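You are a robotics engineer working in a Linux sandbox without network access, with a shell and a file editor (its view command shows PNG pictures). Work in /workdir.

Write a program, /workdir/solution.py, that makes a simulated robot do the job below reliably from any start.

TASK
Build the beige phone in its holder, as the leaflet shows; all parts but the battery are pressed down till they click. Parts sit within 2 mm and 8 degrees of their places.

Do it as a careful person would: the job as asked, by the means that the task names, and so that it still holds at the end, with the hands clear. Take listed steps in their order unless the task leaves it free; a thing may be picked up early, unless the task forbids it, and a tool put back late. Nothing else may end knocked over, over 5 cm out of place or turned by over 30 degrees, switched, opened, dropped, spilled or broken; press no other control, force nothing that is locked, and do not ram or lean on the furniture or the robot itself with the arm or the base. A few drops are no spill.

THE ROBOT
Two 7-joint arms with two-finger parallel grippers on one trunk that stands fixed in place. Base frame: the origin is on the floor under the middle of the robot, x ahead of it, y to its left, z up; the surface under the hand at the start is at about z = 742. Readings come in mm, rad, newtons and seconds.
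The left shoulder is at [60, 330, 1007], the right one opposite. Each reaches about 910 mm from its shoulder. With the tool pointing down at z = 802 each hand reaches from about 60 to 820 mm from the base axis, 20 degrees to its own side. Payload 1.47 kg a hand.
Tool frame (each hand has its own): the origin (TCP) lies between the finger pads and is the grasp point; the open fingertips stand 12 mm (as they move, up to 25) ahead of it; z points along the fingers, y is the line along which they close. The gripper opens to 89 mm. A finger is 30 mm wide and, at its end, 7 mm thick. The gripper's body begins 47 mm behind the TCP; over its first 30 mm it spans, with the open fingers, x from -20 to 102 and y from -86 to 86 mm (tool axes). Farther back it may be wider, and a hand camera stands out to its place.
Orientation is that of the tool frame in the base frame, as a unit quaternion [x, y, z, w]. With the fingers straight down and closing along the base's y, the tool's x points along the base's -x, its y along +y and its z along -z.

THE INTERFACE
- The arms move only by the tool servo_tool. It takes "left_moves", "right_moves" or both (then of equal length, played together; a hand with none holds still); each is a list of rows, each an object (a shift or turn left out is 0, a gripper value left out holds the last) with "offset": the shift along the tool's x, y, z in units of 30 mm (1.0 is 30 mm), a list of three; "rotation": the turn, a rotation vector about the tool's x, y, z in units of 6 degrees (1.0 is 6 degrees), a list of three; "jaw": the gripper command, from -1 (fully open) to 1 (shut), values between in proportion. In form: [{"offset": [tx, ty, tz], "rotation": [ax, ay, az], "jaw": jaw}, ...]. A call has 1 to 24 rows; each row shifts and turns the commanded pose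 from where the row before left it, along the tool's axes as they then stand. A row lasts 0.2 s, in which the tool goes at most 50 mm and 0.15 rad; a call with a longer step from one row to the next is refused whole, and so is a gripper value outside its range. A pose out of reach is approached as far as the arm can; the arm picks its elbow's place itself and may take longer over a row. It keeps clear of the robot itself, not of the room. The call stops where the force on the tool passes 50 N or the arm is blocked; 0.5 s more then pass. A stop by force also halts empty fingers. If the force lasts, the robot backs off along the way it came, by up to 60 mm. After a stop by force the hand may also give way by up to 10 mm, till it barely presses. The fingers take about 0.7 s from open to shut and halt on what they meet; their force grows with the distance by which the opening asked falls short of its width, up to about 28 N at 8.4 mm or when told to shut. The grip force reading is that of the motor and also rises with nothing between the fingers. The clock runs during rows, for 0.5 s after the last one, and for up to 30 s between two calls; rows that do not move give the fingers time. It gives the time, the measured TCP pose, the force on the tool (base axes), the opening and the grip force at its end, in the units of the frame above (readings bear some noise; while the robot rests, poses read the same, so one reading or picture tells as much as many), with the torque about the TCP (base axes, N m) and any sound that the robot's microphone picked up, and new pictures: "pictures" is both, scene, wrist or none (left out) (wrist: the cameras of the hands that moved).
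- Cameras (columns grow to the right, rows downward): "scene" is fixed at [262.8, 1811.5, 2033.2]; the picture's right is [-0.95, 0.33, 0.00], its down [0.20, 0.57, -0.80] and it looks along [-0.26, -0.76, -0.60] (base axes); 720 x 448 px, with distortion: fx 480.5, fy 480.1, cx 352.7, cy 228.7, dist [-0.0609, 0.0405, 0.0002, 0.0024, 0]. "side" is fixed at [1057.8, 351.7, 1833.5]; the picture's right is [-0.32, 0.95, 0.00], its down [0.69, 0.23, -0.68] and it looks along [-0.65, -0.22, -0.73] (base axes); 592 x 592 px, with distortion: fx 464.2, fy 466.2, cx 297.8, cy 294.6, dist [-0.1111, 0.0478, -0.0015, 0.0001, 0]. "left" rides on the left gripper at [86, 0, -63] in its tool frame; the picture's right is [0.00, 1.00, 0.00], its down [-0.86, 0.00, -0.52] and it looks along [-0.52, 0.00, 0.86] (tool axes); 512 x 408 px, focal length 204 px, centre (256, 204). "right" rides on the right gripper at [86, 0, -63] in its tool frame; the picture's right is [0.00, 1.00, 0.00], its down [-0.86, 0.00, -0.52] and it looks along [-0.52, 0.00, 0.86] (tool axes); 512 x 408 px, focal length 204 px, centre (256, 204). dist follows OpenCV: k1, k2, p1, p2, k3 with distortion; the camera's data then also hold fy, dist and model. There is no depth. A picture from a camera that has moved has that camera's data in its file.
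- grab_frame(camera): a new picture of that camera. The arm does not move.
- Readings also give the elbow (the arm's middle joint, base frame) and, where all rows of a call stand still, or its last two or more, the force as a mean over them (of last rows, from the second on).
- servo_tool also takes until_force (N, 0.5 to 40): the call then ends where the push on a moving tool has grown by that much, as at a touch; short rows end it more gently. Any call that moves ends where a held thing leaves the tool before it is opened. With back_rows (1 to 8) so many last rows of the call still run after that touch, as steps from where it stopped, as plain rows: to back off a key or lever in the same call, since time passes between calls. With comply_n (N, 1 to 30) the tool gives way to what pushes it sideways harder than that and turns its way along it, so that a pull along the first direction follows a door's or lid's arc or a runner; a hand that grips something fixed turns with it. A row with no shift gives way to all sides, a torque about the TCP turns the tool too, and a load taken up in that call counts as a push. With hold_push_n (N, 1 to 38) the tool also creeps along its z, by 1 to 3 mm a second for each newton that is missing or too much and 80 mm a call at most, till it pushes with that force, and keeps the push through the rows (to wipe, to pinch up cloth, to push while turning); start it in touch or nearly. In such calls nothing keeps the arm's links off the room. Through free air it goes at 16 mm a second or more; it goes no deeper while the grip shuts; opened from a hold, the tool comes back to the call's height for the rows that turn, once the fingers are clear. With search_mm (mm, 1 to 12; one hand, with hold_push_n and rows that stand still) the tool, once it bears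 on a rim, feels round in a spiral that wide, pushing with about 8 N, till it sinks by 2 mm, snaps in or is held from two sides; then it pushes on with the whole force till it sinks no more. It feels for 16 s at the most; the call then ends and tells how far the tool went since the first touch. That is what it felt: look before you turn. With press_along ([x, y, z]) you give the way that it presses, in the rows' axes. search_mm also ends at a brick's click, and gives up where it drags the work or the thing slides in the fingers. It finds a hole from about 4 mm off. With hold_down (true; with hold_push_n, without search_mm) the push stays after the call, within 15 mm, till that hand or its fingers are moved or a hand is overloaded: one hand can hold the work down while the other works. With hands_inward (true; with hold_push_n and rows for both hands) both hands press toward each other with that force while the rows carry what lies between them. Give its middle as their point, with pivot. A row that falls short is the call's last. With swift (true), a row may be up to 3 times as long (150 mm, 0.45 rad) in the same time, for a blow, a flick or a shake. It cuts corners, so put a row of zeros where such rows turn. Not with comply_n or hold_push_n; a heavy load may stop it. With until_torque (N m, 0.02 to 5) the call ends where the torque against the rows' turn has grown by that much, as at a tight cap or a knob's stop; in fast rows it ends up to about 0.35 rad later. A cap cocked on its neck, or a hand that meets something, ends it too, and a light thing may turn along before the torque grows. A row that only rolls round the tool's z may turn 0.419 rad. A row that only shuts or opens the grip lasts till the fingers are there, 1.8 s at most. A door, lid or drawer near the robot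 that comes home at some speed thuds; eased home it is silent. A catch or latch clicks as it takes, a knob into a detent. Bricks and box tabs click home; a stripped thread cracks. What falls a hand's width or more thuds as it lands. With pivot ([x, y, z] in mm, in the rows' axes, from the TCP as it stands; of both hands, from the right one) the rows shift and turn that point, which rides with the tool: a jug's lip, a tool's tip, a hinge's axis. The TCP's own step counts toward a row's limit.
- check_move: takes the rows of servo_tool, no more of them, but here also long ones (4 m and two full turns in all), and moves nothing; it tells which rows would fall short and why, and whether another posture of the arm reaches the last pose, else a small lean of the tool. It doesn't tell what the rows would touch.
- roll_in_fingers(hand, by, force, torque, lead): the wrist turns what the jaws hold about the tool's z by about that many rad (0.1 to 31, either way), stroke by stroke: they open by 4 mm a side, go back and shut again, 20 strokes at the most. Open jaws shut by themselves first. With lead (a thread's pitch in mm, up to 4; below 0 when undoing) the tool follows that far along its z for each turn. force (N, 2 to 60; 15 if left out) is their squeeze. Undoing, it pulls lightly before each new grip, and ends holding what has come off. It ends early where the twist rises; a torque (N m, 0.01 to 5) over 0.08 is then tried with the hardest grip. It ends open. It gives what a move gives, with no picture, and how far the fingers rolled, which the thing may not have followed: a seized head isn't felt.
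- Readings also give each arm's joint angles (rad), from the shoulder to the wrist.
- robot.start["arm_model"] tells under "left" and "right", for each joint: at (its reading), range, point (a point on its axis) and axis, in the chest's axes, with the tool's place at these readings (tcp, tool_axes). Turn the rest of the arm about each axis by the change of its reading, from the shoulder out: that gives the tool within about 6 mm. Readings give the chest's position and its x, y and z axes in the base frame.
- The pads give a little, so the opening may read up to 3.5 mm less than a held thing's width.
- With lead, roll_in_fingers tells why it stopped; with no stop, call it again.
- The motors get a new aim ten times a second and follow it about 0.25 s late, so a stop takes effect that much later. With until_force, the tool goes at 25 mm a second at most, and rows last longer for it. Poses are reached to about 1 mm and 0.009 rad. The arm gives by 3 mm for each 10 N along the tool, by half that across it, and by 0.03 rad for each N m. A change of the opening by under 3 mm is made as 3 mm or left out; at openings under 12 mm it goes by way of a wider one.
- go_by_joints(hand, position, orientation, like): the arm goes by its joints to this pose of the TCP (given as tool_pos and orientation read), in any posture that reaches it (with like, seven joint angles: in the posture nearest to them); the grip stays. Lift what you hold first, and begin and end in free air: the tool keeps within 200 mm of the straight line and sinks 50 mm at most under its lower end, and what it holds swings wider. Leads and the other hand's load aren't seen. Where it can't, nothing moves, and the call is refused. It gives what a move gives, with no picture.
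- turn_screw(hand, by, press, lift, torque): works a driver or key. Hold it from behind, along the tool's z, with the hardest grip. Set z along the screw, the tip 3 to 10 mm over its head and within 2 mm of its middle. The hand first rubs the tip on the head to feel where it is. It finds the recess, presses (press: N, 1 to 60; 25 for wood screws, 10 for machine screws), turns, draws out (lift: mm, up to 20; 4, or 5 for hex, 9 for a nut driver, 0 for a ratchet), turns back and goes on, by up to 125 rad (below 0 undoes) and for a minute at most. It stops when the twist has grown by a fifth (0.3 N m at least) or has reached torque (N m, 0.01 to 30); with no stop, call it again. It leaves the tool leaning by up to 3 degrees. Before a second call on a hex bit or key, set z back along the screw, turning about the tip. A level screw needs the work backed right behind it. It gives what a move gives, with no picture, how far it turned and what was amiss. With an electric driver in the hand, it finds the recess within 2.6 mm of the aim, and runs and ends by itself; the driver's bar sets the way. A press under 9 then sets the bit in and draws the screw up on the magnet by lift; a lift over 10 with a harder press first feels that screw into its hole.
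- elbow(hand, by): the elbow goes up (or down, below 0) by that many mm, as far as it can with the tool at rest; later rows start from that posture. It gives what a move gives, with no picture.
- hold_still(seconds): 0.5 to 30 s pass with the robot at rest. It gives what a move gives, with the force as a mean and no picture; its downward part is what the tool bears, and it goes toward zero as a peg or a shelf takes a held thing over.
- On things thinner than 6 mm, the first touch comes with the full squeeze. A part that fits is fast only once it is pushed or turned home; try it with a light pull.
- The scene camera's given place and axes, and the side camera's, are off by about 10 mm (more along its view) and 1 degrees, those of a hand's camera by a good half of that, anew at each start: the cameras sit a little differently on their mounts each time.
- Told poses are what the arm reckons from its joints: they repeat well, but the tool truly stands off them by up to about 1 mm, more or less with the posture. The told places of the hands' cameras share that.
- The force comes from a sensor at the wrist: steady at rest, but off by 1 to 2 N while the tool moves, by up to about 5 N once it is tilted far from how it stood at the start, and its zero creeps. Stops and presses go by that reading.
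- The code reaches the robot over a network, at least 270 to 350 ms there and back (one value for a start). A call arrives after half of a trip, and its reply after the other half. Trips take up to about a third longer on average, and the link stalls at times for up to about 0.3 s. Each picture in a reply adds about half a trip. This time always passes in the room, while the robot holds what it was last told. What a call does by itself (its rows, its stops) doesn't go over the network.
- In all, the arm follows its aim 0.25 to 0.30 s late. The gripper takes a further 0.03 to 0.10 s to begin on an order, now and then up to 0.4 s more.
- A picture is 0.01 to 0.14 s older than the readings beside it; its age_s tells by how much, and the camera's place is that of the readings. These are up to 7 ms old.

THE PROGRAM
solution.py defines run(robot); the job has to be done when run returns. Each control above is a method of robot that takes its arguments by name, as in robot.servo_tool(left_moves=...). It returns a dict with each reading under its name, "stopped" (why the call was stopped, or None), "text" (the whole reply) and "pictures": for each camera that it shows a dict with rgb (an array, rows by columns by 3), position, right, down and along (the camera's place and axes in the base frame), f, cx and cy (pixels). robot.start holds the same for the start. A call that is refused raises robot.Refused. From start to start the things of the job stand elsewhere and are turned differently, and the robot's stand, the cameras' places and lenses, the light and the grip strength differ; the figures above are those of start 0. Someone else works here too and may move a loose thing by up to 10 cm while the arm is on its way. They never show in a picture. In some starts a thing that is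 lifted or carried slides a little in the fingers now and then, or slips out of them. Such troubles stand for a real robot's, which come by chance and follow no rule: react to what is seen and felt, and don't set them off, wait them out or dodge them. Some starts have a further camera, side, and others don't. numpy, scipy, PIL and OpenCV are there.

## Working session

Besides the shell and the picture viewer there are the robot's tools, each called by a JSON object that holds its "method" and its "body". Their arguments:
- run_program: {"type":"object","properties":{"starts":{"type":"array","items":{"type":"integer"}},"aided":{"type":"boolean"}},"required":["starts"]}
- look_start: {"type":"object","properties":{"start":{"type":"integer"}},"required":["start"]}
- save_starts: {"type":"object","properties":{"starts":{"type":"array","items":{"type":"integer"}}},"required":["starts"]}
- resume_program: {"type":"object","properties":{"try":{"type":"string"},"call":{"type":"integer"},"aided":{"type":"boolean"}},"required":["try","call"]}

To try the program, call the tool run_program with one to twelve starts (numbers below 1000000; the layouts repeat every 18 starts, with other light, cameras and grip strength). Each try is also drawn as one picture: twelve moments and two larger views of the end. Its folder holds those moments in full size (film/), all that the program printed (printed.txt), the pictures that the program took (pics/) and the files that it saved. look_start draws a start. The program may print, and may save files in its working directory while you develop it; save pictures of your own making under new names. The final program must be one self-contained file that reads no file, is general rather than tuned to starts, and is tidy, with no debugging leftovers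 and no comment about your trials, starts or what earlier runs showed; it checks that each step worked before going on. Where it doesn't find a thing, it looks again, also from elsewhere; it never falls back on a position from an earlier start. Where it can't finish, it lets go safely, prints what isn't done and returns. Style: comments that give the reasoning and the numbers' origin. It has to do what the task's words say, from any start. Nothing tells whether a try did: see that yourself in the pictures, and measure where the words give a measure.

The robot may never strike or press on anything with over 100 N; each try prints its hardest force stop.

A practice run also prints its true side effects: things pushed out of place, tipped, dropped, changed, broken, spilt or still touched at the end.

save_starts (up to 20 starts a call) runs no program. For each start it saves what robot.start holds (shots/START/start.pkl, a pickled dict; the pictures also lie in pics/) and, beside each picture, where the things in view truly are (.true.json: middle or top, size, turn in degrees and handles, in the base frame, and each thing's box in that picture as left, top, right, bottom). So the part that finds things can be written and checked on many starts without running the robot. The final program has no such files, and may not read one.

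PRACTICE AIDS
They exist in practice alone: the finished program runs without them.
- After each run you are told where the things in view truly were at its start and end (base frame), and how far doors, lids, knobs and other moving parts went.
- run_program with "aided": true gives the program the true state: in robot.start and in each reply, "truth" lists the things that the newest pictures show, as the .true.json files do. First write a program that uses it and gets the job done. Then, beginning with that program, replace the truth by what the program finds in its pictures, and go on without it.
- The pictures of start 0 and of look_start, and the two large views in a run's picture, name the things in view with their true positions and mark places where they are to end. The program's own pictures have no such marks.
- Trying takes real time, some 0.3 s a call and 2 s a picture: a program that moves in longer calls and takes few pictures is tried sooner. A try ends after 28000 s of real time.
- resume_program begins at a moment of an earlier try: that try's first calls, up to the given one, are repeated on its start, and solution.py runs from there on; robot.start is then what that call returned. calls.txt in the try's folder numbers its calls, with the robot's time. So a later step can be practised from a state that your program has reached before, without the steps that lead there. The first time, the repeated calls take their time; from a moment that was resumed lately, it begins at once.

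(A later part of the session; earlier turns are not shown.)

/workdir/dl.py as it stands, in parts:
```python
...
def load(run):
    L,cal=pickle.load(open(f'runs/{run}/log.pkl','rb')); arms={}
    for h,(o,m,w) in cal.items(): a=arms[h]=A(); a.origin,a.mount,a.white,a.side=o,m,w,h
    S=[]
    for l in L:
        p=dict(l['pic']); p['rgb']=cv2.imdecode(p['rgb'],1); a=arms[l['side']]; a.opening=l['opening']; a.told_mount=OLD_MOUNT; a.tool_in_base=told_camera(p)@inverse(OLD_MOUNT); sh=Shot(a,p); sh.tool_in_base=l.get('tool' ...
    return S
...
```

```bash
cd /workdir && cat src/d_models.py src/e_vision.py
```

```text
# ---------------------------------------------------------------------------------------------
# What things look like. Sizes and colours are measured on the kit.
# ---------------------------------------------------------------------------------------------
PAINTS = {  # colour where the mat's green reads 125 and the frame is grey; spread of lightness and of the two tints
    'table': (156, 155, 153, .30, .06, .06), 'grey_mat': (106, 108, 114, .22, .06, .06),
    'mat': (33, 124, 157, .22, .16, .06), 'pad': (187, 133, 147, .18, .07, .06),
    'pad_side': (70, 56, 65, .35, .14, .07), 'holder': (50, 50, 51, .45, .06, .06),
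    'holder_side': (9, 39, 49, .35, .45, .10), 'frame': (140, 140, 141, .30, .05, .05),
    'clamp': (43, 72, 116, .40, .14, .09), 'finger': (24, 26, 28, .45, .20, .10), 'black': (47, 49, 52, .28, .09, .07),
    'black_side': (20, 26, 30, .38, .28, .12), 'white': (212, 214, 219, .21, .05, .05),
    'print': (150, 150, 153, .45, .05, .05), 'label': (185, 186, 190, .30, .05, .05),
    'blue_board': (60, 74, 103, .28, .14, .11), 'green_board': (63, 83, 72, .27, .15, .09),
    'silver': (164, 165, 172, .30, .06, .06), 'silver_side': (60, 105, 125, .45, .40, .12),
    'brass': (159, 152, 138, .22, .06, .06), 'brass_side': (55, 75, 75, .45, .40, .14),
    'orange': (130, 76, 52, .32, .16, .17), 'orange_side': (26, 36, 27, .35, .42, .22),
    'gold': (177, 146, 88, .34, .12, .19), 'gold_side': (35, 71, 46, .32, .36, .22),
    'red': (125, 66, 68, .32, .17, .10), 'red_side': (55, 34, 38, .35, .26, .11),
    'yellow': (194, 183, 69, .26, .09, .32), 'foil': (190, 116, 40, .22, .09, .26),
    'mesh': (160, 162, 169, .17, .05, .05), 'light_cover': (86, 89, 96, .20, .05, .05),
    'dark_cover': (59, 63, 68, .22, .06, .05), 'beige': (187, 164, 126, .18, .05, .06),
    'beige_side': (113, 106, 86, .22, .08, .07), 'navy': (46, 49, 67, .33, .06, .10),
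    'glass': (58, 58, 60, .42, .07, .06), 'hole': (25, 30, 30, .60, .45, .25)}
PAINT_NAMES = list(PAINTS)
SIDE_PAINTS = np.array([PAINT_NAMES.index(name + '_side' * (name + '_side' in PAINTS)) for name in PAINTS])


def as_lit(paints, facing_up):
    """Faces that look sideways lie in shade, and metal ones mirror the mat."""
    return np.where(facing_up > 0.5, paints, SIDE_PAINTS[paints])


class Prism:
    """An upright convex block. `paint` names the colour of its top, and that of the rest if it differs."""

    def __init__(self, outline, foot, top, paint):
        self.outline, self.foot, self.top = np.array(outline, float), foot, top
        names = paint.split()
        self.corners = np.array([(*corner, z) for z in (foot, top) for corner in self.outline])
        runs = np.roll(self.outline, -1, 0) - self.outline
        outward = np.c_[runs[:, 1], -runs[:, 0], np.zeros(len(runs))] / np.linalg.norm(runs, axis=1)[:, None]
        self.normals = np.r_[[UP, -UP], outward].astype(np.float32)
        self.offsets = np.r_[top, -foot, (outward[:, :2] * self.outline).sum(1)].astype(np.float32)
        self.paints = np.array([PAINT_NAMES.index(name) for name in names[:1] + names[-1:] * (1 + len(runs))])

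    def cast(self, starts, rays):
        """How far along each ray it enters the block (infinite for a miss), and through which face."""
        rates = self.normals @ rays.T.astype(np.float32) + np.float32(1e-9)
        lengths = (self.offsets[:, None] - self.normals @ starts.T.astype(np.float32)) / rates
        entries = np.where(rates < 0, lengths, -np.inf)
        entry, leave = entries.max(0), np.where(rates > 0, lengths, np.inf).min(0)
        return np.where((entry < leave) & (leave > 0), entry, np.inf), (entries == entry).argmax(0)


def box(x0, x1, y0, y1, foot, top, paint, radius=0.0):
    outline = [np.array([x - radius * np.sign(x - (x0 + x1) / 2), y - radius * np.sign(y - (y0 + y1) / 2)])
               + radius * towards(90 * quarter + angle)[:2]
               for quarter, (x, y) in enumerate([(x1, y1), (x0, y1), (x0, y0), (x1, y0)])
               for angle in ((0, 30, 60, 90) if radius else (0,))]
    return Prism(outline, foot, top, paint)


def block(x, y, width, length, foot, top, paint, radius=0.0):
    return box(x - width / 2, x + width / 2, y - length / 2, y + length / 2, foot, top, paint, radius)


def disc(x, y, diameter, foot, top, paint):
    return Prism([(x, y) + diameter / 2 * towards(angle)[:2] for angle in range(0, 360, 20)], foot, top, paint)


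MAT_BOUNDS = (-250, 250, -204, 150)
TABLE_TOP = -2.0
RIM = 25.0  # the top of the phone's frame
# The holder and the pink pads are fixed to the mat. A pad is given by its middle, width and length.
PADS = [(199.5, 75.5, 30, 21), (114.5, 75.5, 18, 12.5), (114.5, 5.5, 11.5, 11.5), (199.5, 6, 7.5, 7.5),
        (114.5, -59.3, 13, 13), (199.5, -59.3, 10, 10), (114.5, -124.5, 10, 10), (199.5, -124.3, 8, 8),
        (-100, -34.5, 10, 70.5), (-200, -149.8, 32, 30), (-100.3, -149.8, 36.5, 16), (-30.2, -154.2, 13, 28),
        (29.5, -149.5, 12, 12), (-108, 85, 40, 53)]
HOLDER = [block(-0.5, 0.5, 95, 196, 0, 8, 'holder'), block(-0.5, 0.5, 57, 146, 8, 20, 'black'),
          *[block(-0.5, y, 32, 12, 8, 22, 'clamp') for y in (-83.5, 84.5)],
          *[disc(-0.5, y, 4.5, 22, 23, 'frame') for y in (-83.5, 84.5)],
          *[disc(x, y, 8, 8.5, 9, 'frame') for x in (-39.5, 38.5) for y in (-89, 90)]]
GROUND = [box(-900, 275, -229, 500, -4, TABLE_TOP, 'table', 85), box(-758, -258, -204, 150, TABLE_TOP, 0, 'grey_mat'),
          box(*MAT_BOUNDS, TABLE_TOP, 0, 'mat'), *[block(*pad, 0, 7, 'pad') for pad in PADS], *HOLDER]
BENCH = GROUND + [block(-0.5, 0.5, 72, 156, 20, RIM, 'frame', 9)]  # the frame overhangs its support


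def on_plate(points):
    """Whether these points lie on the holder's plate, below the frame."""
    return (np.abs(points) < (50, 100, RIM - 5)).all(-1)


SHAPES = {  # each part in its own axes: as the leaflet draws it, with the origin under its middle
    'port board': [
        block(0, 0, 24, 18, 0, 0.8, 'blue_board'), box(-12, -8.2, -9, -1.6, 0.8, 4, 'black'),
        box(-6, 2, -9, -1.6, 0.8, 4, 'silver'), box(4.3, 12, -9, -1.6, 0.8, 4, 'brass'),
        box(-4.4, 8.3, 2.3, 7, 0.8, 1.8, 'black')],
    'main board': [
        block(0, 0, 44, 31, 0, 0.8, 'green_board'), box(-22, -1.8, -4.1, 15.5, 0.8, 4, 'brass'),
        box(0.2, 22, -4.1, 15.5, 0.8, 4, 'silver'), box(3.8, 18.3, 0.9, 11.4, 4, 4.05, 'white'),
        box(5, 13, 2.2, 10.2, 4.05, 4.1, 'print'), box(-11.5, 1.3, -11.5, -6.5, 0.8, 1.8, 'black')],
    'front camera': [block(0, 0, 8, 8, 0, 4.5, 'black'), disc(0, 0, 6.6, 4.5, 5.5, 'black'),
                     disc(0, 0, 3.8, 5.5, 5.55, 'glass')],
    'earpiece': [block(0, 0, 16, 8, 0, 5, 'black'), block(0, 0, 13.5, 5.5, 5, 5.05, 'white')],
    'wide camera': [block(0, 0, 11, 11, 0, 5, 'orange'), disc(0, 0, 9, 5, 6, 'black'),
                    disc(0, 0, 5, 6, 6.05, 'glass')],
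    'main camera': [block(0, 0, 14, 14, 0, 6, 'gold'), disc(0, 0, 11.5, 6, 7, 'black'),
                    disc(0, 0, 6.5, 7, 7.05, 'glass')],
    'speaker box': [block(0, 0, 14, 17, 0, 5, 'black'), box(-5.3, 5.3, -4.3, 6.6, 5, 5.05, 'mesh'),
                    box(-4.2, 4.2, -7.8, -5.5, 5, 5.05, 'red')],
    'vibration motor': [disc(0, 0, 9, 0, 4, 'silver'), disc(0, 0, 6.3, 4, 4.5, 'black')],
    'headphone socket': [block(0, 0, 7, 14, 0, 5, 'red'), box(-2.6, 2.6, 0, 5.7, 5, 5.05, 'gold')],
    'battery': [
        block(0, 0, 58, 70.6, 0, 6, 'label silver'), *[block(0, y, 58, 2.7, 0, 6, 'yellow') for y in (-36.65, 36.65)],
        box(13, 22, 24, 33, 6, 6.05, 'print'), box(-3, 7.5, 38, 41, 3, 3.2, 'silver')],
    'flex cable': [
        block(0, 0, 12, 90, 3.5, 4, 'foil'), block(0, 0, 14, 28, 3.5, 6, 'white'),
        *[block(0, y, 13, 5.5, 0, 4, 'black') for y in (-47.75, 47.75)]],
    'lower cover': [
        block(0, 0, 52, 24, 5, 6, 'light_cover', 2), box(-24, 24, -12, -11, 0, 5, 'light_cover'),
        box(8, 21, -5.5, 2.7, 6, 6.05, 'white'), box(8.8, 14.5, -4.3, 1.5, 6.05, 6.1, 'print')],
    'upper cover': [
        block(0, 0, 48, 45, 5, 6, 'dark_cover', 3), *[block(x, 0, 1, 40, 0, 5, 'dark_cover') for x in (-23.5, 23.5)],
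        box(-20, 20, 16.5, 20, 6, 6.05, 'mesh')],
    'back shell': [
        block(0, 0, 72, 156, 0, 8.5, 'beige', 9), disc(0, -7.8, 37.5, 13, 18.5, 'black'),
        disc(-24, 65, 9, 8.5, 8.55, 'hole'), disc(-24, 44.5, 7, 8.5, 8.55, 'hole')],
    'camera window': [
        block(0, 0, 19, 38, 0, 2.6, 'black', 3), *[disc(0, y, 12.5, 2.6, 2.65, 'print') for y in (-10, 10)],
        *[disc(0, y, 10.8, 2.65, 2.7, 'navy') for y in (-10, 10)]]}


def hand_shape(opening):
    """The fingers, their links and the palm in the tool's axes; all but the fingertips with room to spare."""
    tip, inner = tip_depth(opening), opening / 2
    # For each piece: where it begins and ends behind the tip, how much wider it is on each side, and its thickness.
    pieces = [(0, 20, 0, FINGER_THICKNESS), (8, 20, 0, 9), (19, 41, 1, 16), (38, 52, 4, 24), (50, 75, 4, 45)]
    fingers = [box(-FINGER_HALF_WIDTH - wider, FINGER_HALF_WIDTH + wider,
                   *sorted((side * inner, side * (inner + thickness))), tip - back, tip - front, 'finger')
               for side in (-1, 1) for front, back, wider, thickness in pieces]
    return fingers + [box(-40, 40, -200, 200, -70, -36, 'finger')]


def draw(shot, things, before=None, step=2):
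    """The paint and the depth at every `step`th pixel of the shot, for things given as (prisms, pose)."""
    rows, columns = shot.rgb.shape[:2]
    pixels = np.stack(np.meshgrid(np.arange(0, columns, step), np.arange(0, rows, step)), -1) + (step - 1) / 2
    rays = shot.rays(pixels)
    before = before or (np.zeros(rays.shape[:2], np.uint8), np.full(rays.shape[:2], 5000, np.float32))
    paint, depth = before[0].copy(), before[1].copy()
    for prisms, place in things:
        camera = inverse(place) @ shot.camera
        for prism in prisms:
            corners = shot.pixels(prism.corners, camera) / step
            low, high = np.maximum(corners.min(0) - 1, 0).astype(int), np.maximum(corners.max(0) + 2, 0).astype(int)
            patch = np.s_[low[1]:high[1], low[0]:high[0]]
            if depth[patch].size:
                length, face = prism.cast(camera[None, :3, 3], rays[patch].reshape(-1, 3) @ camera[:3, :3].T)
                length, face = length.reshape(depth[patch].shape), face.reshape(depth[patch].shape)
                nearer = (length < depth[patch]) & (length > 0)
                depth[patch][nearer] = length[nearer]
                paint[patch][nearer] = as_lit(prism.paints, prism.normals @ place[2, :3])[face[nearer]]
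    return paint, depth


class Heights:
    """The top of the highest thing over each spot of the bench."""
    STEP = 0.5
    LOW, HIGH = np.array([-420, -330], np.float32), np.array([380, 300], np.float32)

    def __init__(self, things, below=None):
        columns, rows = ((self.HIGH - self.LOW) / self.STEP).astype(int)
        self.map = np.full((rows, columns), TABLE_TOP, np.float32) if below is None else below.map.copy()
        for prisms, place in things:
            for prism in prisms:
                cells = self.cells(carry(place, prism.corners))
                (left, first), (right, last) = cells.min(0), cells.max(0) + 1
                for row in range(first, last, 64):  # in strips, to spare memory
                    patch = np.s_[row:min(row + 64, last), left:right]
                    spots = np.stack(np.mgrid[patch][::-1], -1).reshape(-1, 2) * self.STEP + self.LOW
                    sky = carry(inverse(place), np.c_[spots, np.full(len(spots), 200.0)])
                    drop = prism.cast(sky, -place[None, 2, :3])[0]
                    self.map[patch] = np.maximum(self.map[patch], 200 - drop.reshape(self.map[patch].shape))

    def cells(self, points):
        return np.clip(np.rint((points[..., :2] - self.LOW) / self.STEP), 0,
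                       np.array(self.map.shape[::-1]) - 1).astype(int)

    def at(self, points):
        cells = self.cells(points)
        return self.map[cells[..., 1], cells[..., 0]]

    def grown(self, by):
        """The same with everything this much wider all round, or narrower if `by` is below 0."""
        other = Heights([], self)
        reach = cv2.getStructuringElement(cv2.MORPH_ELLIPSE, (2 * round(abs(by) / self.STEP) + 1,) * 2)
        other.map = (cv2.dilate if by > 0 else cv2.erode)(self.map, reach)
        return other

    def gaps(self, poses, points):
        """For each pose, how far the lowest of its points stands above what lies under it."""
        world = carry_all(poses.astype(np.float32), np.asarray(points, np.float32))
        return (world[..., 2] - self.at(world)).min(1)


BARE_BENCH = Heights([(BENCH, np.eye(4))])


# ---------------------------------------------------------------------------------------------
# Finding parts. A guess at a part's pose scores by how much better the part's paints explain the
# pixels that it covers than what is known to lie behind it, and by the contrast along its edges.
# ---------------------------------------------------------------------------------------------
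RANDOM = np.random.default_rng(0)
ODD_COLOUR = -4.0    # log-likelihood of a colour that fits nothing: 1 pixel in 5, spread over all colours
FAINT_EDGE = 0.1     # squared slope of the faintest edge that matters (black on black); the grain's is 0.02
FAINT_CHANGE = 0.15  # the least change of a tint that matters; the grain makes up to 0.1
SHEEN = 5.25         # the lightness of a grey of 180, which the holder's sheen reaches
EDGE_WORTH = 6.0     # a millimetre of sharp edge counts as this much log-likelihood times mm2
EDGE_ZERO = np.array([0, 125, 0], np.float32)


def tints(rgb):
    """Lightness, red against green, and green against blue. The 10 keeps the grain of dark pixels in bounds."""
    mix = np.array([[1 / 3, 1 / 3, 1 / 3], [1, -1, 0], [0, 1, -1]], np.float32)
    return np.log(np.asarray(rgb, np.float32) + 10) @ mix.T


PAINT_TINTS = tints([paint[:3] for paint in PAINTS.values()])
PAINT_SPREADS = np.array([paint[3:] for paint in PAINTS.values()], np.float32)
PAINT_PEAKS = -np.log(PAINT_SPREADS.prod(1)) - 2.6


def paint_fit(colours, paints):
    """Log-likelihood of the colours under these paints; Student's t, since blur and shadow stray far."""
    misses = (colours - PAINT_TINTS.take(paints, 0)) / PAINT_SPREADS.take(paints, 0)
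    squares = np.einsum('...i,...i', misses, misses)
    return np.maximum(PAINT_PEAKS[paints] - 4.5 * np.log1p(squares / 6), ODD_COLOUR)


def spread_over(count):
    """Evenly scattered points in the unit square (the R2 sequence)."""
    return (0.5 + np.arange(count)[:, None] * np.array([0.7548777, 0.5698403])) % 1


SIGHT_LINES = np.array([np.sqrt(1 - (2 * v - 1) ** 2) * towards(137.508 * i) + (2 * v - 1) * UP
                        for i, v in enumerate((np.arange(300) + 0.5) / 300)], np.float32)


class Sketch:
    """About `count` points on the faces of some prisms, points on their edges, and from where each shows."""

    def __init__(self, prisms, count):
        self.prisms = prisms
        size = np.ptp(np.concatenate([prism.corners for prism in prisms]), axis=0)
        spacing = np.sqrt((size[0] * size[1] + size[2] * (size[0] + size[1])) / count)
        faces = [face for prism in prisms for face in self.face_points(prism, spacing)]
        self.points, self.normals, self.areas, self.paints = map(np.array, zip(*faces))
        self.shown = self.showing(self.points + 0.02 * self.normals)
        used = self.shown.any(0)
        self.points, self.normals, self.areas = (values[used].astype(np.float32)
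                                                 for values in (self.points, self.normals, self.areas))
        self.paints, self.shown = self.paints[used], self.shown[:, used]
        edges = [edge for prism in prisms for edge in self.edge_points(prism, 1.5 * spacing)]
        self.edges, self.runs, outside = (np.array(values, np.float32) for values in zip(*edges))
        self.edges_shown = self.showing(outside)
        solid = [prism for prism in prisms if prism.top - prism.foot > 0.3]  # the others are prints and labels
        corners = np.concatenate([prism.corners[::1 + len(prism.outline) // 8] for prism in solid])
        self.hull = np.r_[corners, self.points[self.normals[:, 2] < 0][::2]].astype(np.float32)

    @staticmethod
    def face_points(prism, spacing):
        low, size = prism.outline.min(0), np.ptp(prism.outline, axis=0)
        spots = low + size * spread_over(max(6, int(size.prod() / spacing ** 2)))
        area = size.prod() / len(spots)
        for spot in spots[(spots @ prism.normals[2:, :2].T <= prism.offsets[2:]).all(1)]:
            yield (*spot, prism.top), UP, area, prism.paints[0]
            yield (*spot, prism.foot), -UP, area, prism.paints[1]
        height = prism.top - prism.foot
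        for i, (start, end) in enumerate(zip(prism.outline, np.roll(prism.outline, -1, 0)) if height > 0.5 else ()):
            area = np.linalg.norm(end - start) * height
            spots = spread_over(int(np.ceil(area / spacing ** 2 / 1.5)))
            for along, up in spots:
                yield ((*(start + along * (end - start)), prism.foot + up * height), prism.normals[2 + i],
                       area / len(spots), prism.paints[2 + i])

    @staticmethod
    def edge_points(prism, spacing):
        foot, top = prism.corners.reshape(2, -1, 3)
        lines = list(zip(top, np.roll(top, -1, 0)))
        if prism.top - prism.foot > 1.5:
            lines += list(zip(foot, np.roll(foot, -1, 0))) + (list(zip(foot, top)) if len(top) == 4 else [])
        for start, end in lines:
            count = int(np.ceil(np.linalg.norm(end - start) / spacing))
            for along in (np.arange(count) + 0.5) / count:
                point = start + along * (end - start)
                yield point, (end - start) / count, point + 0.01 * np.sign(point - prism.corners.mean(0))

    def showing(self, points):
        return np.array([np.all([np.isinf(prism.cast(points, line[None])[0]) for prism in self.prisms], 0)
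                         for line in SIGHT_LINES])


class View:
    """A shot with its colours evened out and its edges drawn, ready to judge guesses."""

    def __init__(self, shot):
        self.shot, self.camera = shot, shot.camera
        rgb = shot.rgb * shot.arm.white
        paint, depth = draw(shot, [(BENCH, np.eye(4)), (hand_shape(shot.opening), shot.tool)])
        self.bare = paint, depth + 1.2  # the frame is drawn without its pockets, and what sits in them has to show
        self.behind = np.pad(tints(rgb * (125 / self.light(rgb))[..., None]), ((0, 0), (0, 0), (0, 1)))
        self.colours = self.behind[..., :3]  # the fourth channel tells how well what is known explains them
        # The edge map is the colours' structure tensor at twice the size, each edge scaled to a peak near 1.
        fine = cv2.resize(cv2.GaussianBlur(np.sqrt(rgb + 10), (0, 0), 0.6), None, fx=2, fy=2,
                          interpolation=cv2.INTER_CUBIC)
        across, down = (cv2.Sobel(fine, cv2.CV_32F, *order, scale=0.25) for order in ((1, 0), (0, 1)))
        tensor = np.dstack([np.einsum('...i,...i', a, b) for a, b in ((across, across), (across, down), (down, down))])
        peak = cv2.dilate(tensor[..., 0] + tensor[..., 2], np.ones((5, 5)))
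        tensor *= (0.5 / (peak + FAINT_EDGE) + 0.5 / (peak + 2))[..., None]
        self.edges = np.rint(250 * tensor + EDGE_ZERO).astype(np.uint8)  # bytes, since a survey holds many views
        # The holder's black plate shines in any grey, so grey and black parts on it show by their edges alone.
        holder = np.isin(paint, [PAINT_NAMES.index(name) for name in ('holder', 'holder_side', 'black_side')])
        holder = cv2.resize(cv2.dilate(holder.astype(np.float32), np.ones((3, 3))), rgb.shape[1::-1])
        self.murk = holder * (self.colours[..., 0] < SHEEN) * (np.abs(self.colours[..., 1:]).max(-1) < 0.25)
        self.depth = self.plain = self.changed = None

    def edges_at(self, pixels):
        return (sample(self.edges, 2 * pixels + 0.5) - EDGE_ZERO) / 250

    def light(self, rgb):
        """The mat's green near each pixel, which tells how brightly that part of the picture is lit."""
        small = cv2.resize(rgb, self.bare[0].shape[::-1], interpolation=cv2.INTER_AREA)
        mat = ((self.bare[0] == PAINT_NAMES.index('mat')) & is_mat_blue(small)).astype(np.float32)
        green = np.log(small[..., 1] + 1) * mat
        mean = (green.sum() + np.log(125)) / (mat.sum() + 1)
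        near = (cv2.GaussianBlur(green, (0, 0), 12) + 0.02 * mean) / (cv2.GaussianBlur(mat, (0, 0), 12) + 0.02)
        return cv2.resize(np.exp(near).astype(np.float32), rgb.shape[1::-1])

    def expect(self, things):
        """Sets what is known to lie on the bench, as (prisms, pose) pairs."""
        paint, depth = draw(self.shot, things, self.bare)
        size, near = self.colours.shape[1::-1], np.ones((3, 3), np.uint8)
        # The drawing may be a pixel or two off, so the neighbouring paints may explain a pixel too.
        self.behind[..., 3] = np.max([paint_fit(self.colours, cv2.resize(paints, size, interpolation=cv2.INTER_NEAREST))
                                      for paints in (paint, cv2.erode(paint, near), cv2.dilate(paint, near))], 0)
        # Nothing is known of the room beyond the table, so it counts as hidden.
        self.depth = cv2.resize(depth * (depth < 1000), size, interpolation=cv2.INTER_NEAREST)
        self.plain = cv2.resize((cv2.erode(paint, near) == cv2.dilate(paint, near)).astype(np.float32), size)

    def compare(self, earlier):
        """Marks what has changed since an earlier shot from the same place, give or take a pixel."""
        now, then = (tints(cv2.GaussianBlur(shot.rgb, (0, 0), 1)) for shot in (self.shot, earlier))
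        pixels = np.stack(np.mgrid[:now.shape[0], :now.shape[1]][::-1], -1)
        then, near = sample(then, earlier.pixels(self.shot.on_level(pixels, 0))), np.ones((3, 3))
        now -= np.median((now - then)[::4, ::4], (0, 1))  # the exposure varies by a tenth
        change = np.maximum(now - cv2.dilate(then, near), cv2.erode(then, near) - now).max(-1)
        change = ((change > FAINT_CHANGE) & then.any(-1)).astype(np.uint8)
        self.changed = cv2.dilate(cv2.erode(change, near), near, iterations=3)  # thin lines come of parallax

    def project(self, places, points):
        """For each pose and point its pixel, and whether nothing known hides it."""
        local = places[:, :3, :3] @ points.T + places[:, :3, 3:]
        depth = np.maximum(local[:, 2], 1)
        pixels = np.stack([local[:, i] * self.shot.focal / depth + self.shot.centre[i] for i in (0, 1)], -1)
        return pixels, depth < sample(self.depth, pixels, cv2.INTER_NEAREST) + 1.0

    def score(self, sketch, poses):
        """For each pose, what its faces' colours and its edges say for it, in log-likelihood times mm2."""
        places = (inverse(self.camera) @ poses).astype(np.float32)
        eyes = -np.einsum('hji,hj->hi', places[:, :3, :3], places[:, :3, 3])
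        lines = (eyes @ SIGHT_LINES.T).argmax(1)
        shown = sketch.shown[lines]
        used = shown.any(0)
        points, normals = sketch.points[used], sketch.normals[used]
        pixels, free = self.project(places, points)
        facing = (eyes @ normals.T - (points * normals).sum(1)) / np.linalg.norm(eyes, axis=1)[:, None]
        areas = np.maximum(facing, 0) * sketch.areas[used] * (shown[:, used] & free)
        seen = sample(self.behind, pixels)
        own = paint_fit(seen[..., :3], as_lit(sketch.paints[used], poses[:, 2, :3] @ normals.T))
        colour = areas * (own - seen[..., 3]) * (1 - sample(self.murk, pixels))
        pixels, free = self.project(places, sketch.edges)
        runs = places[:, :3, :3] @ sketch.runs.T
        across, down = ((runs[:, i] - runs[:, 2] * (pixels[..., i] - self.shot.centre[i]) / self.shot.focal)
                        * (sketch.edges_shown[lines] & free) for i in (0, 1))
        tensor = self.edges_at(pixels)
        lengths = np.hypot(across, down)
        contrast = tensor[..., 0] * down ** 2 - 2 * tensor[..., 1] * across * down + tensor[..., 2] * across ** 2
        news = 0.3 + 0.7 * sample(self.plain, pixels)  # an edge where a known thing has one says little
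        by_chance = 0.2 - 0.12 * sample(self.murk, pixels)  # the contrast that an edge in the wrong place has
        return colour.sum(1) + EDGE_WORTH * (news * (contrast / (lengths + 1e-6) - by_chance * lengths)).sum(1)


def is_mat_blue(rgb):
    red, green, blue = np.moveaxis(rgb.astype(np.float32), -1, 0)
    return (red < 0.55 * green) & (green > 0.68 * blue) & (blue > 0.9 * green) & (blue > 45)
```

```bash
cd /workdir && cat dev.py | head -90; cat lg.sh; grep -h "STOP" runs/03*/*/out.txt runs/02[5-9]*/*/out.txt 2>/dev/null | sed -e 's/^[ 0-9.]*//' | cut -c1-200 | sed -e 's/[0-9.]\+/N/g' | sort | uniq -c | sort -rn | head -20; ls runs | tail -20
```

```text
# ----- development only
import pickle, time, contextlib, traceback, os, sys
np.set_printoptions(precision=1, suppress=True, linewidth=200)
DEV = dict(t=0, truth={}, tag='cal', shots=[], job=None, calls=0, states=[])
BUDGET = 2600
REN = {'new main board': 'main board', 'new battery': 'battery'}
class OverBudget(Exception): pass
def log(*a):
    print(f"{DEV['t']:6.0f} #{DEV['calls']}", *[round(float(x), 2) if isinstance(x, (float, np.floating)) else x for x in a], flush=True)
def log_tag(t): DEV['tag'] = t
def log_job(j): DEV['job'] = j
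def log_reply(arm, r):
    if r is not arm.robot.start: DEV['calls'] += 1
    DEV['t'] = r['time_s']; DEV['reply'] = r
    if r.get('truth') and (r.get('pictures') or not DEV['truth']): DEV['truth'] = {**DEV['truth'], **{REN.get(t['name'], t['name']): {**t, 't': DEV['t']} for t in r['truth']}}
    if r.get('heard'): log('HEARD', r['heard'])
    if r.get('stopped') and 'as much as was asked' not in r['stopped']: log('STOP', r['stopped'][:200])
    if DEV['t'] > DEV.get('t0', 0) + BUDGET: raise OverBudget()
def log_shot(shot, pic):
    j = DEV['job']; p = dict(pic); p['rgb'] = cv2.imencode('.png', shot.rgb)[1]
    DEV['shots'].append(dict(tag=DEV['tag'], side=shot.arm.side, pic=p, opening=shot.opening, tool=shot.tool_in_base, truth=DEV['truth'], t=DEV['t'], call=DEV['calls'], joints=shot.arm.joints,
                             poses={q.name: q.pose for q in j.parts}, fitted=[q.name for q in j.parts if q.fitted]))
def log_state(j, part):
    log('STATE', part.name)
    DEV['states'].append(dict(t=DEV['t'], calls=DEV['calls'], parts={p.name: (p.pose, p.fitted, p.trust, p.detours) for p in j.parts}, busy=j.busy.side,
                              arms={a.side: (a.origin, a.mount, a.white) for a in j.arms}))
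def truth_error(part, P, arm):
    t = DEV['truth'].get(part.name)
    if t is None or P is None: return ''
    T = inverse(arm.origin) @ pose(turn('z', t['yaw']), t['centre']); c = carry(P, (0, 0, part.size[2] / 2))
    return f"err {c - T[:3, 3]} yaw {wrap(bearing(P[:3, 0]) - bearing(T[:3, 0]), part.period):.0f} true tilt {t['tilt']}" + (' (old)' if t['t'] < DEV['t'] else '')
def log_found(kind, part, P, score, arm, more=''):
    log(kind, part.name, *([None] if P is None else [P[:3, 3], round(bearing(P[:3, 0])), f't{tilt_of(P):.0f}']), f'score {score:.1f}', truth_error(part, P, arm), more)
def log_move(part, m):
    a, b = m.start @ m.grip, m.goal @ m.grip
    log('MOVE', part.name, m.arm.side, 'cost', m.cost, 'w', m.width, 'pick', tool_angles(a).round(), 'put', tool_angles(b).round(), 'tw', round(m.arm.twist(a)), round(m.arm.twist(b)),
        'tip', carry(m.grip, (0, 0, tip_depth(m.width or 0))), 'goal', m.goal[:3, 3], round(tilt_of(m.goal)))
def log_hand(job, kind, arm, part, P):
    if DEV['truth']: log_tag(kind + ':' + part.name); arm.look(); DEV['shots'][-1]['guess'] = P
    log('  ' + kind, part.name, truth_error(part, P, arm))
def resumed(robot):
    now = robot.start
    name, st = min(((n, s) for n in open('/workdir/resume.txt').read().split() for s in pickle.load(open(f'/workdir/runs/{n}/states.pkl', 'rb'))), key=lambda x: abs(x[1]['t'] - now['time_s']))
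    DEV['name'] = name
    first = pickle.load(open(f'/workdir/shots/{int(name.split("start")[1]) % 18}/start.pkl', 'rb'))
    robot.start = {**{k: first[k] for k in ('arm_model', 'chest axes', 'chest position')}, **now}
    j = Job(robot); log_job(j); DEV['t0'] = now['time_s']; DEV['calls'] = st['calls']; log('resumed', st['t'], now['time_s'])
    for a in j.arms:
        a.origin, a.mount, a.white = st['arms'][a.side]
        if a.side == st['busy']: j.busy = j.favourite = a; j.unparked = {a}
    for p in j.parts:
        p.pose, p.fitted, p.trust, p.detours = st['parts'][p.name]
        if p.fitted: p.pose = p.seat
    if 'experiment' in globals() and experiment(j): return
    j.build()
    j.stand_back()
_run = run
def run(robot):
    t0 = time.process_time()
    with open('out.txt', 'w') as f, contextlib.redirect_stdout(f):
        try: resumed(robot) if robot.start['time_s'] > 5 else _run(robot)
        except Exception: traceback.print_exc(file=f)
        log('END cpu', time.process_time() - t0)
    j = DEV['job']
    pickle.dump((DEV['shots'], {a.side: (a.origin, a.mount, a.white) for a in j.arms}), open('log.pkl', 'wb'))
    pickle.dump(DEV['states'], open('states.pkl', 'wb'))
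    print('left:', [p.name for p in j.parts if not p.fitted], round(DEV['t']))
#!/bin/bash
# lg.sh RUN [FROM_REGEX] [N]: the log without the routine lines
sed -n "/${2:-.}/,\$p" runs/$1/out.txt | grep -v '^ *[0-9]* #[0-9]*       \[\|STATE\|HEARD snap\|#[0-9]* park\|#[0-9]* unwind\|#[0-9]* elbow\|#[0-9]* cal \|  press \|  down ' | sed 's/  */ /g; s/np.float32(\([0-9.]\{4\}\)[0-9]*)/\1/g; s/ mark $//; s/true tilt/tt/; s/\[ /[/g; s/ \]/]/g' | cut -c1-${W:-175} | head -${3:-60}
029_start120
029_start15
030_start0
030_start108
030_start112
030_start117
030_start118
030_start119
030_start121
030_start122
031_start0
031_start5
032_start108
032_start122
032_start123
032_start124
032_start125
032_start127
032_start128
032_start138
```

```bash
cd /workdir && python3 -c "
import pickle, numpy as np, glob
s=pickle.load(open(sorted(glob.glob('shots/*/start.pkl'))[0],'rb'))
m=s['arm_model']['left']
print(np.degrees(m['range']).round())
m=s['arm_model']['right']
print(np.degrees(m['range']).round())
"
```

```text
[[-175.  175.]
 [-116.  118.]
 [-175.  175.]
 [  -3.  181.]
 [-175.  175.]
 [ -95.  178.]
 [-175.  175.]]
[[-175.  175.]
 [-116.  118.]
 [-175.  175.]
 [  -3.  181.]
 [-175.  175.]
 [ -95.  178.]
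 [-175.  175.]]
```

```bash
cd /workdir && grep -h "STOP" runs/0{2,3}*/out.txt | sed -e 's/^[ 0-9.#]*//' | cut -c1-220 | sed -e 's/[0-9]\+\.\?[0-9]*/N/g' | sort | uniq -c | sort -rn | head -20; grep -n "STOP.*left the tool" -B3 -A6 runs/03*/out.txt | cut -c1-230 | head -80
```

```text
     16 STOP stopped in row N (left hand): the held thing left the tool; the commanded pose is now the measured one
     10 STOP stopped in row N (right hand): the held thing left the tool; the commanded pose is now the measured one
      1 STOP stopped in row N (right hand): the force on the tool passed its limit at N N (the readings are from after the stop); the commanded pose is now the measured one
      1 STOP stopped in row N (right hand): the arm was blocked (hand on something outside); the commanded pose is now the measured one
runs/030_start122/out.txt-331-  1400 #688 close camera window [  10.1 -184.7    0.3] -180 t0 score 5.3  exp 5.3 other 5.3 mark 
runs/030_start122/out.txt-332-  1400 #688 MOVE camera window left cost 0.95 w 19 pick [90. -3. -0.] put [90. -3. -0.] tw -9 -9 tip [0.  7.6 0.2] goal [-23.   54.9  34. ] 0
runs/030_start122/out.txt-333-  1412 #694   grip camera window miss [ 0.3  0.5 -0.7] width 18.8 / 19
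runs/030_start122/out.txt:334:  1415 #696 STOP stopped in row 4 (left hand): the held thing left the tool; the commanded pose is now the measured one
runs/030_start122/out.txt-335-  1415 #696 TROUBLE the camera window slipped out of the fingers
runs/030_start122/out.txt-336-  1415 #696 STATE camera window
runs/030_start122/out.txt-337-  1425 #701 close camera window [  -8.2 -175.    -0. ] 166 t0 score 3.9  exp 2.2 other 3.9 mark 
runs/030_start122/out.txt-338-  1438 #706 close camera window [  -7.3 -175.    -0. ] 167 t0 score 4.7  exp 4.7 other 4.6 mark 
runs/030_start122/out.txt-339-  1438 #706 MOVE camera window left cost 2.0 w 38 pick [167.  -0.  -0.] put [180.   0.  -0.] tw 66 81 tip [-0.  -0.  -0.2] goal [-23.   54.9  34. ] 0
runs/030_start122/out.txt-340-  1448 #711   grip camera window miss [ 0.3 -0.  -0.5] width 37.5 / 38
--
runs/030_start122/out.txt-426-  1730 #863 close camera window [-22.9  55.9  31.9] -179 t0 score 4.5  exp 4.5 other 4.5 mark 
runs/030_start122/out.txt-427-  1730 #863 MOVE camera window left cost 2.0 w 19 pick [91.  0. -0.] put [90.  0. -0.] tw -8 -9 tip [-0.   0.  -0.2] goal [-23.   54.9  34. ] 0
runs/030_start122/out.txt-428-  1743 #869   grip camera window miss [ 0.6 -0.2 -1. ] width 17.1 / 19
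runs/030_start122/out.txt:429:  1745 #870 STOP stopped in row 3 (left hand): the held thing left the tool; the commanded pose is now the measured one
runs/030_start122/out.txt-430-  1745 #870 TROUBLE the camera window slipped out of the fingers
runs/030_start122/out.txt-431-  1745 #870 STATE camera window
runs/030_start122/out.txt-432-  1759 #876 close camera window [-23.1  54.8  31. ] -179 t0 score 4.2  exp 4.2 other 4.2 mark 
runs/030_start122/out.txt-433-  1759 #876 MOVE camera window left cost 6.47 w 38 pick [-179.   -0.   -0.] put [180.   0.  -0.] tw 82 81 tip [-0.  -0.   0.8] goal [-23.   54.9  34. ] 0
runs/030_start122/out.txt:434:  1768 #880 STOP stopped in row 1 (left hand): the held thing left the tool; the commanded pose is now the measured one
runs/030_start122/out.txt-435-  1768 #880   grip camera window miss [-0.1  0.  -0.2] width 32.8 / 38
runs/030_start122/out.txt-436-  1771 #882 TROUBLE the fingers did not close on the camera window as they should
runs/030_start122/out.txt-437-  1771 #882 STATE camera window
runs/030_start122/out.txt-438-  1786 #888 close camera window [-23.7  54.5  31.9] -180 t0 score 4.0  exp 4.0 other 4.0 mark 
runs/030_start122/out.txt-439-  1786 #888 MOVE camera window left cost 4.0 w 19 pick [90.  0. -0.] put [90.  0. -0.] tw -8 -9 tip [-0.   0.  -0.2] goal [-23.   54.9  34. ] 0
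runs/030_start122/out.txt-440-  1800 #896   grip camera window miss [ 0.1  0.5 -1.1] width 17.6 / 19
runs/030_start122/out.txt:441:  1801 #897 STOP stopped in row 3 (left hand): the held thing left the tool; the commanded pose is now the measured one
runs/030_start122/out.txt-442-  1801 #897 TROUBLE the camera window slipped out of the fingers
runs/030_start122/out.txt-443-  1801 #897 STATE camera window
runs/030_start122/out.txt-444-  1816 #903 close camera window [-23.4  55.2  31.3] 180 t0 score 4.3  exp 0.0 other 4.3 mark 
runs/030_start122/out.txt-445-  1816 #903 direct 7.82 detour 14.28
runs/030_start122/out.txt-446-  1816 #903 MOVE camera window left cost 7.82 w 19 pick [90.  0. -0.] put [90.  0. -0.] tw -9 -9 tip [-0.   0.   0.8] goal [-23.   54.9  34. ] 0
runs/030_start122/out.txt-447-  1831 #911   grip camera window miss [ 0.2  0.  -0.9] width 17.9 / 19
runs/030_start122/out.txt:448:  1832 #912 STOP stopped in row 3 (left hand): the held thing left the tool; the commanded pose is now the measured one
runs/030_start122/out.txt-449-  1832 #912 TROUBLE the camera window slipped out of the fingers
runs/030_start122/out.txt-450-  1832 #912 STATE camera window
runs/030_start122/out.txt-451-  1849 #919 close camera window [-23.   55.   31.4] -180 t0 score 4.4  exp 0.0 other 4.4 mark 
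runs/030_start122/out.txt-452-  1849 #919 direct 8.82 detour 15.2
runs/030_start122/out.txt-453-  1849 #919 MOVE camera window left cost 8.82 w 19 pick [90.  0. -0.] put [90.  0. -0.] tw -8 -9 tip [-0.   0.   0.8] goal [-23.   54.9  34. ] 0
runs/030_start122/out.txt:454:  1861 #924 STOP stopped in row 1 (left hand): the held thing left the tool; the commanded pose is now the measured one
runs/030_start122/out.txt-455-  1861 #924   grip camera window miss [-0.1  0.2 -0.6] width 14.0 / 19
runs/030_start122/out.txt-456-  1864 #926 TROUBLE the fingers did not close on the camera window as they should
runs/030_start122/out.txt-457-  1864 #926 STATE camera window
runs/030_start122/out.txt-458-  1880 #933 close camera window [-23.   55.4  31.4] -179 t0 score 4.5  exp 4.5 other 4.5 mark 
runs/030_start122/out.txt-459-  1880 #933 direct 10.63 detour 16.96
runs/030_start122/out.txt-460-  1880 #933 MOVE camera window left cost 10.63 w 38 pick [ 1.  0. -0.] put [-0.  0. -0.] tw -98 -99 tip [0.  0.  0.3] goal [-23.   54.9  34. ] 0
runs/030_start122/out.txt-461-  1897 #941   grip camera window miss [ 0.   0.1 -0.4] width 35.6 / 38
runs/030_start122/out.txt:462:  1899 #942 STOP stopped in row 3 (left hand): the held thing left the tool; the commanded pose is now the measured one
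runs/030_start122/out.txt-463-  1904 #946   touch off [-0.3  0.1  2.1] spare 3.33 depth 1.21
runs/030_start122/out.txt-464-  1904 #946   down camera window 
runs/030_start122/out.txt-465-  1907 #948 STATE camera window
runs/030_start122/out.txt-466-  1923 #955 close camera window [-23.2  55.7  31.9] -179 t0 score 4.7  exp 4.7 other 4.7 mark 
runs/030_start122/out.txt-467-  1923 #955   press camera window left cost 0.04 [-165.    0.   -0.] [ 0.   0.  24.5] 
runs/030_start122/out.txt-468-  1934 #961       [-0.5  0.1  0.8] [0.2 0.1 0.4]
--
runs/030_start122/out.txt-505-  2039 #1015 park left 0.66 [ 22. -41. -30. 140. -20.  78.  13.]
runs/030_start122/out.txt-506-  2041 #1016 unwind right [ 28.   6.   1. 125.  -1.  49.   0.]
runs/030_start122/out.txt-507-  2053 #1023   grip camera window miss [ 0.1 -0.   0.2] width 17.1 / 19
runs/030_start122/out.txt:508:  2055 #1024 STOP stopped in row 3 (right hand): the held thing left the tool; the commanded pose is now the measured one
runs/030_start122/out.txt-509-  2055 #1024 TROUBLE the camera window slipped out of the fingers
runs/030_start122/out.txt-510-  2055 #1024 STATE camera window
runs/030_start122/out.txt-511-  2068 #1031 close camera window [-23.7  54.7  31.5] 0 t0 score 4.1  exp 0.0 other 4.1 mark 
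runs/030_start122/out.txt-512-  2068 #1031 direct 11.63 detour 17.96
runs/030_start122/out.txt-513-  2068 #1031 MOVE camera window right cost 11.63 w 38 pick [-180.    0.   -0.] put [180.   0.  -0.] tw 21 20 tip [0.  0.  0.3] goal [-23.   54.9  34. ] 0
runs/030_start122/out.txt:514:  2079 #1035 STOP stopped in row 1 (right hand): the held thing left the tool; the commanded pose is now the measured one
runs/030_start122/out.txt-515-  2079 #1035   grip camera window miss [-0.2  0.3  0.2] width 33.3 / 38
runs/030_start122/out.txt-516-  2081 #1037 TROUBLE the fingers did not close on the camera window as they should
runs/030_start122/out.txt-517-  2081 #1037 STATE camera window
runs/030_start122/out.txt-518-  2091 #1042 close camera window [-23.6  54.6  32. ] -179 t0 score 4.1  exp 4.0 other 4.1 mark 
runs/030_start122/out.txt-519-  2091 #1042 direct 11.5 detour 19.61
runs/030_start122/out.txt-520-  2091 #1042 MOVE camera window right cost 11.5 w 19 pick [91.  0. -0.] put [90.  0. -0.] tw -69 -70 tip [-0.   0.  -0.2] goal [-23.   54.9  34. ] 0
runs/030_start122/out.txt-521-  2110 #1051   grip camera window miss [-0.2  0.1 -0.5] width 17.9 / 19
runs/030_start122/out.txt:522:  2112 #1052 STOP stopped in row 3 (right hand): the held thing left the tool; the commanded pose is now the measured one
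runs/030_start122/out.txt-523-  2112 #1052 TROUBLE the camera window slipped out of the fingers
runs/030_start122/out.txt-524-Stopped because the camera window slipped out of the fingers. Not fitted: camera window
runs/030_start122/out.txt-525-  2116 #1053 park right 1.95 [ 13. -37. -24. 140. -15.  76.   8.]
runs/030_start122/out.txt-526-  2116 #1053 END cpu 128.36
--
runs/031_start5/out.txt-86-   536 #247 MOVE port board right cost 7.09 w 24 pick [-87.  43.  -1.] put [-80. -33.  -0.] tw 118 93 tip [ 0.  -0.2 -7.4] goal [145.4 -67.3   9.9] 75
runs/031_start5/out.txt-87-   549 #253   grip port board miss [-0.3  0.3  0.4] width 24.4 / 24
```

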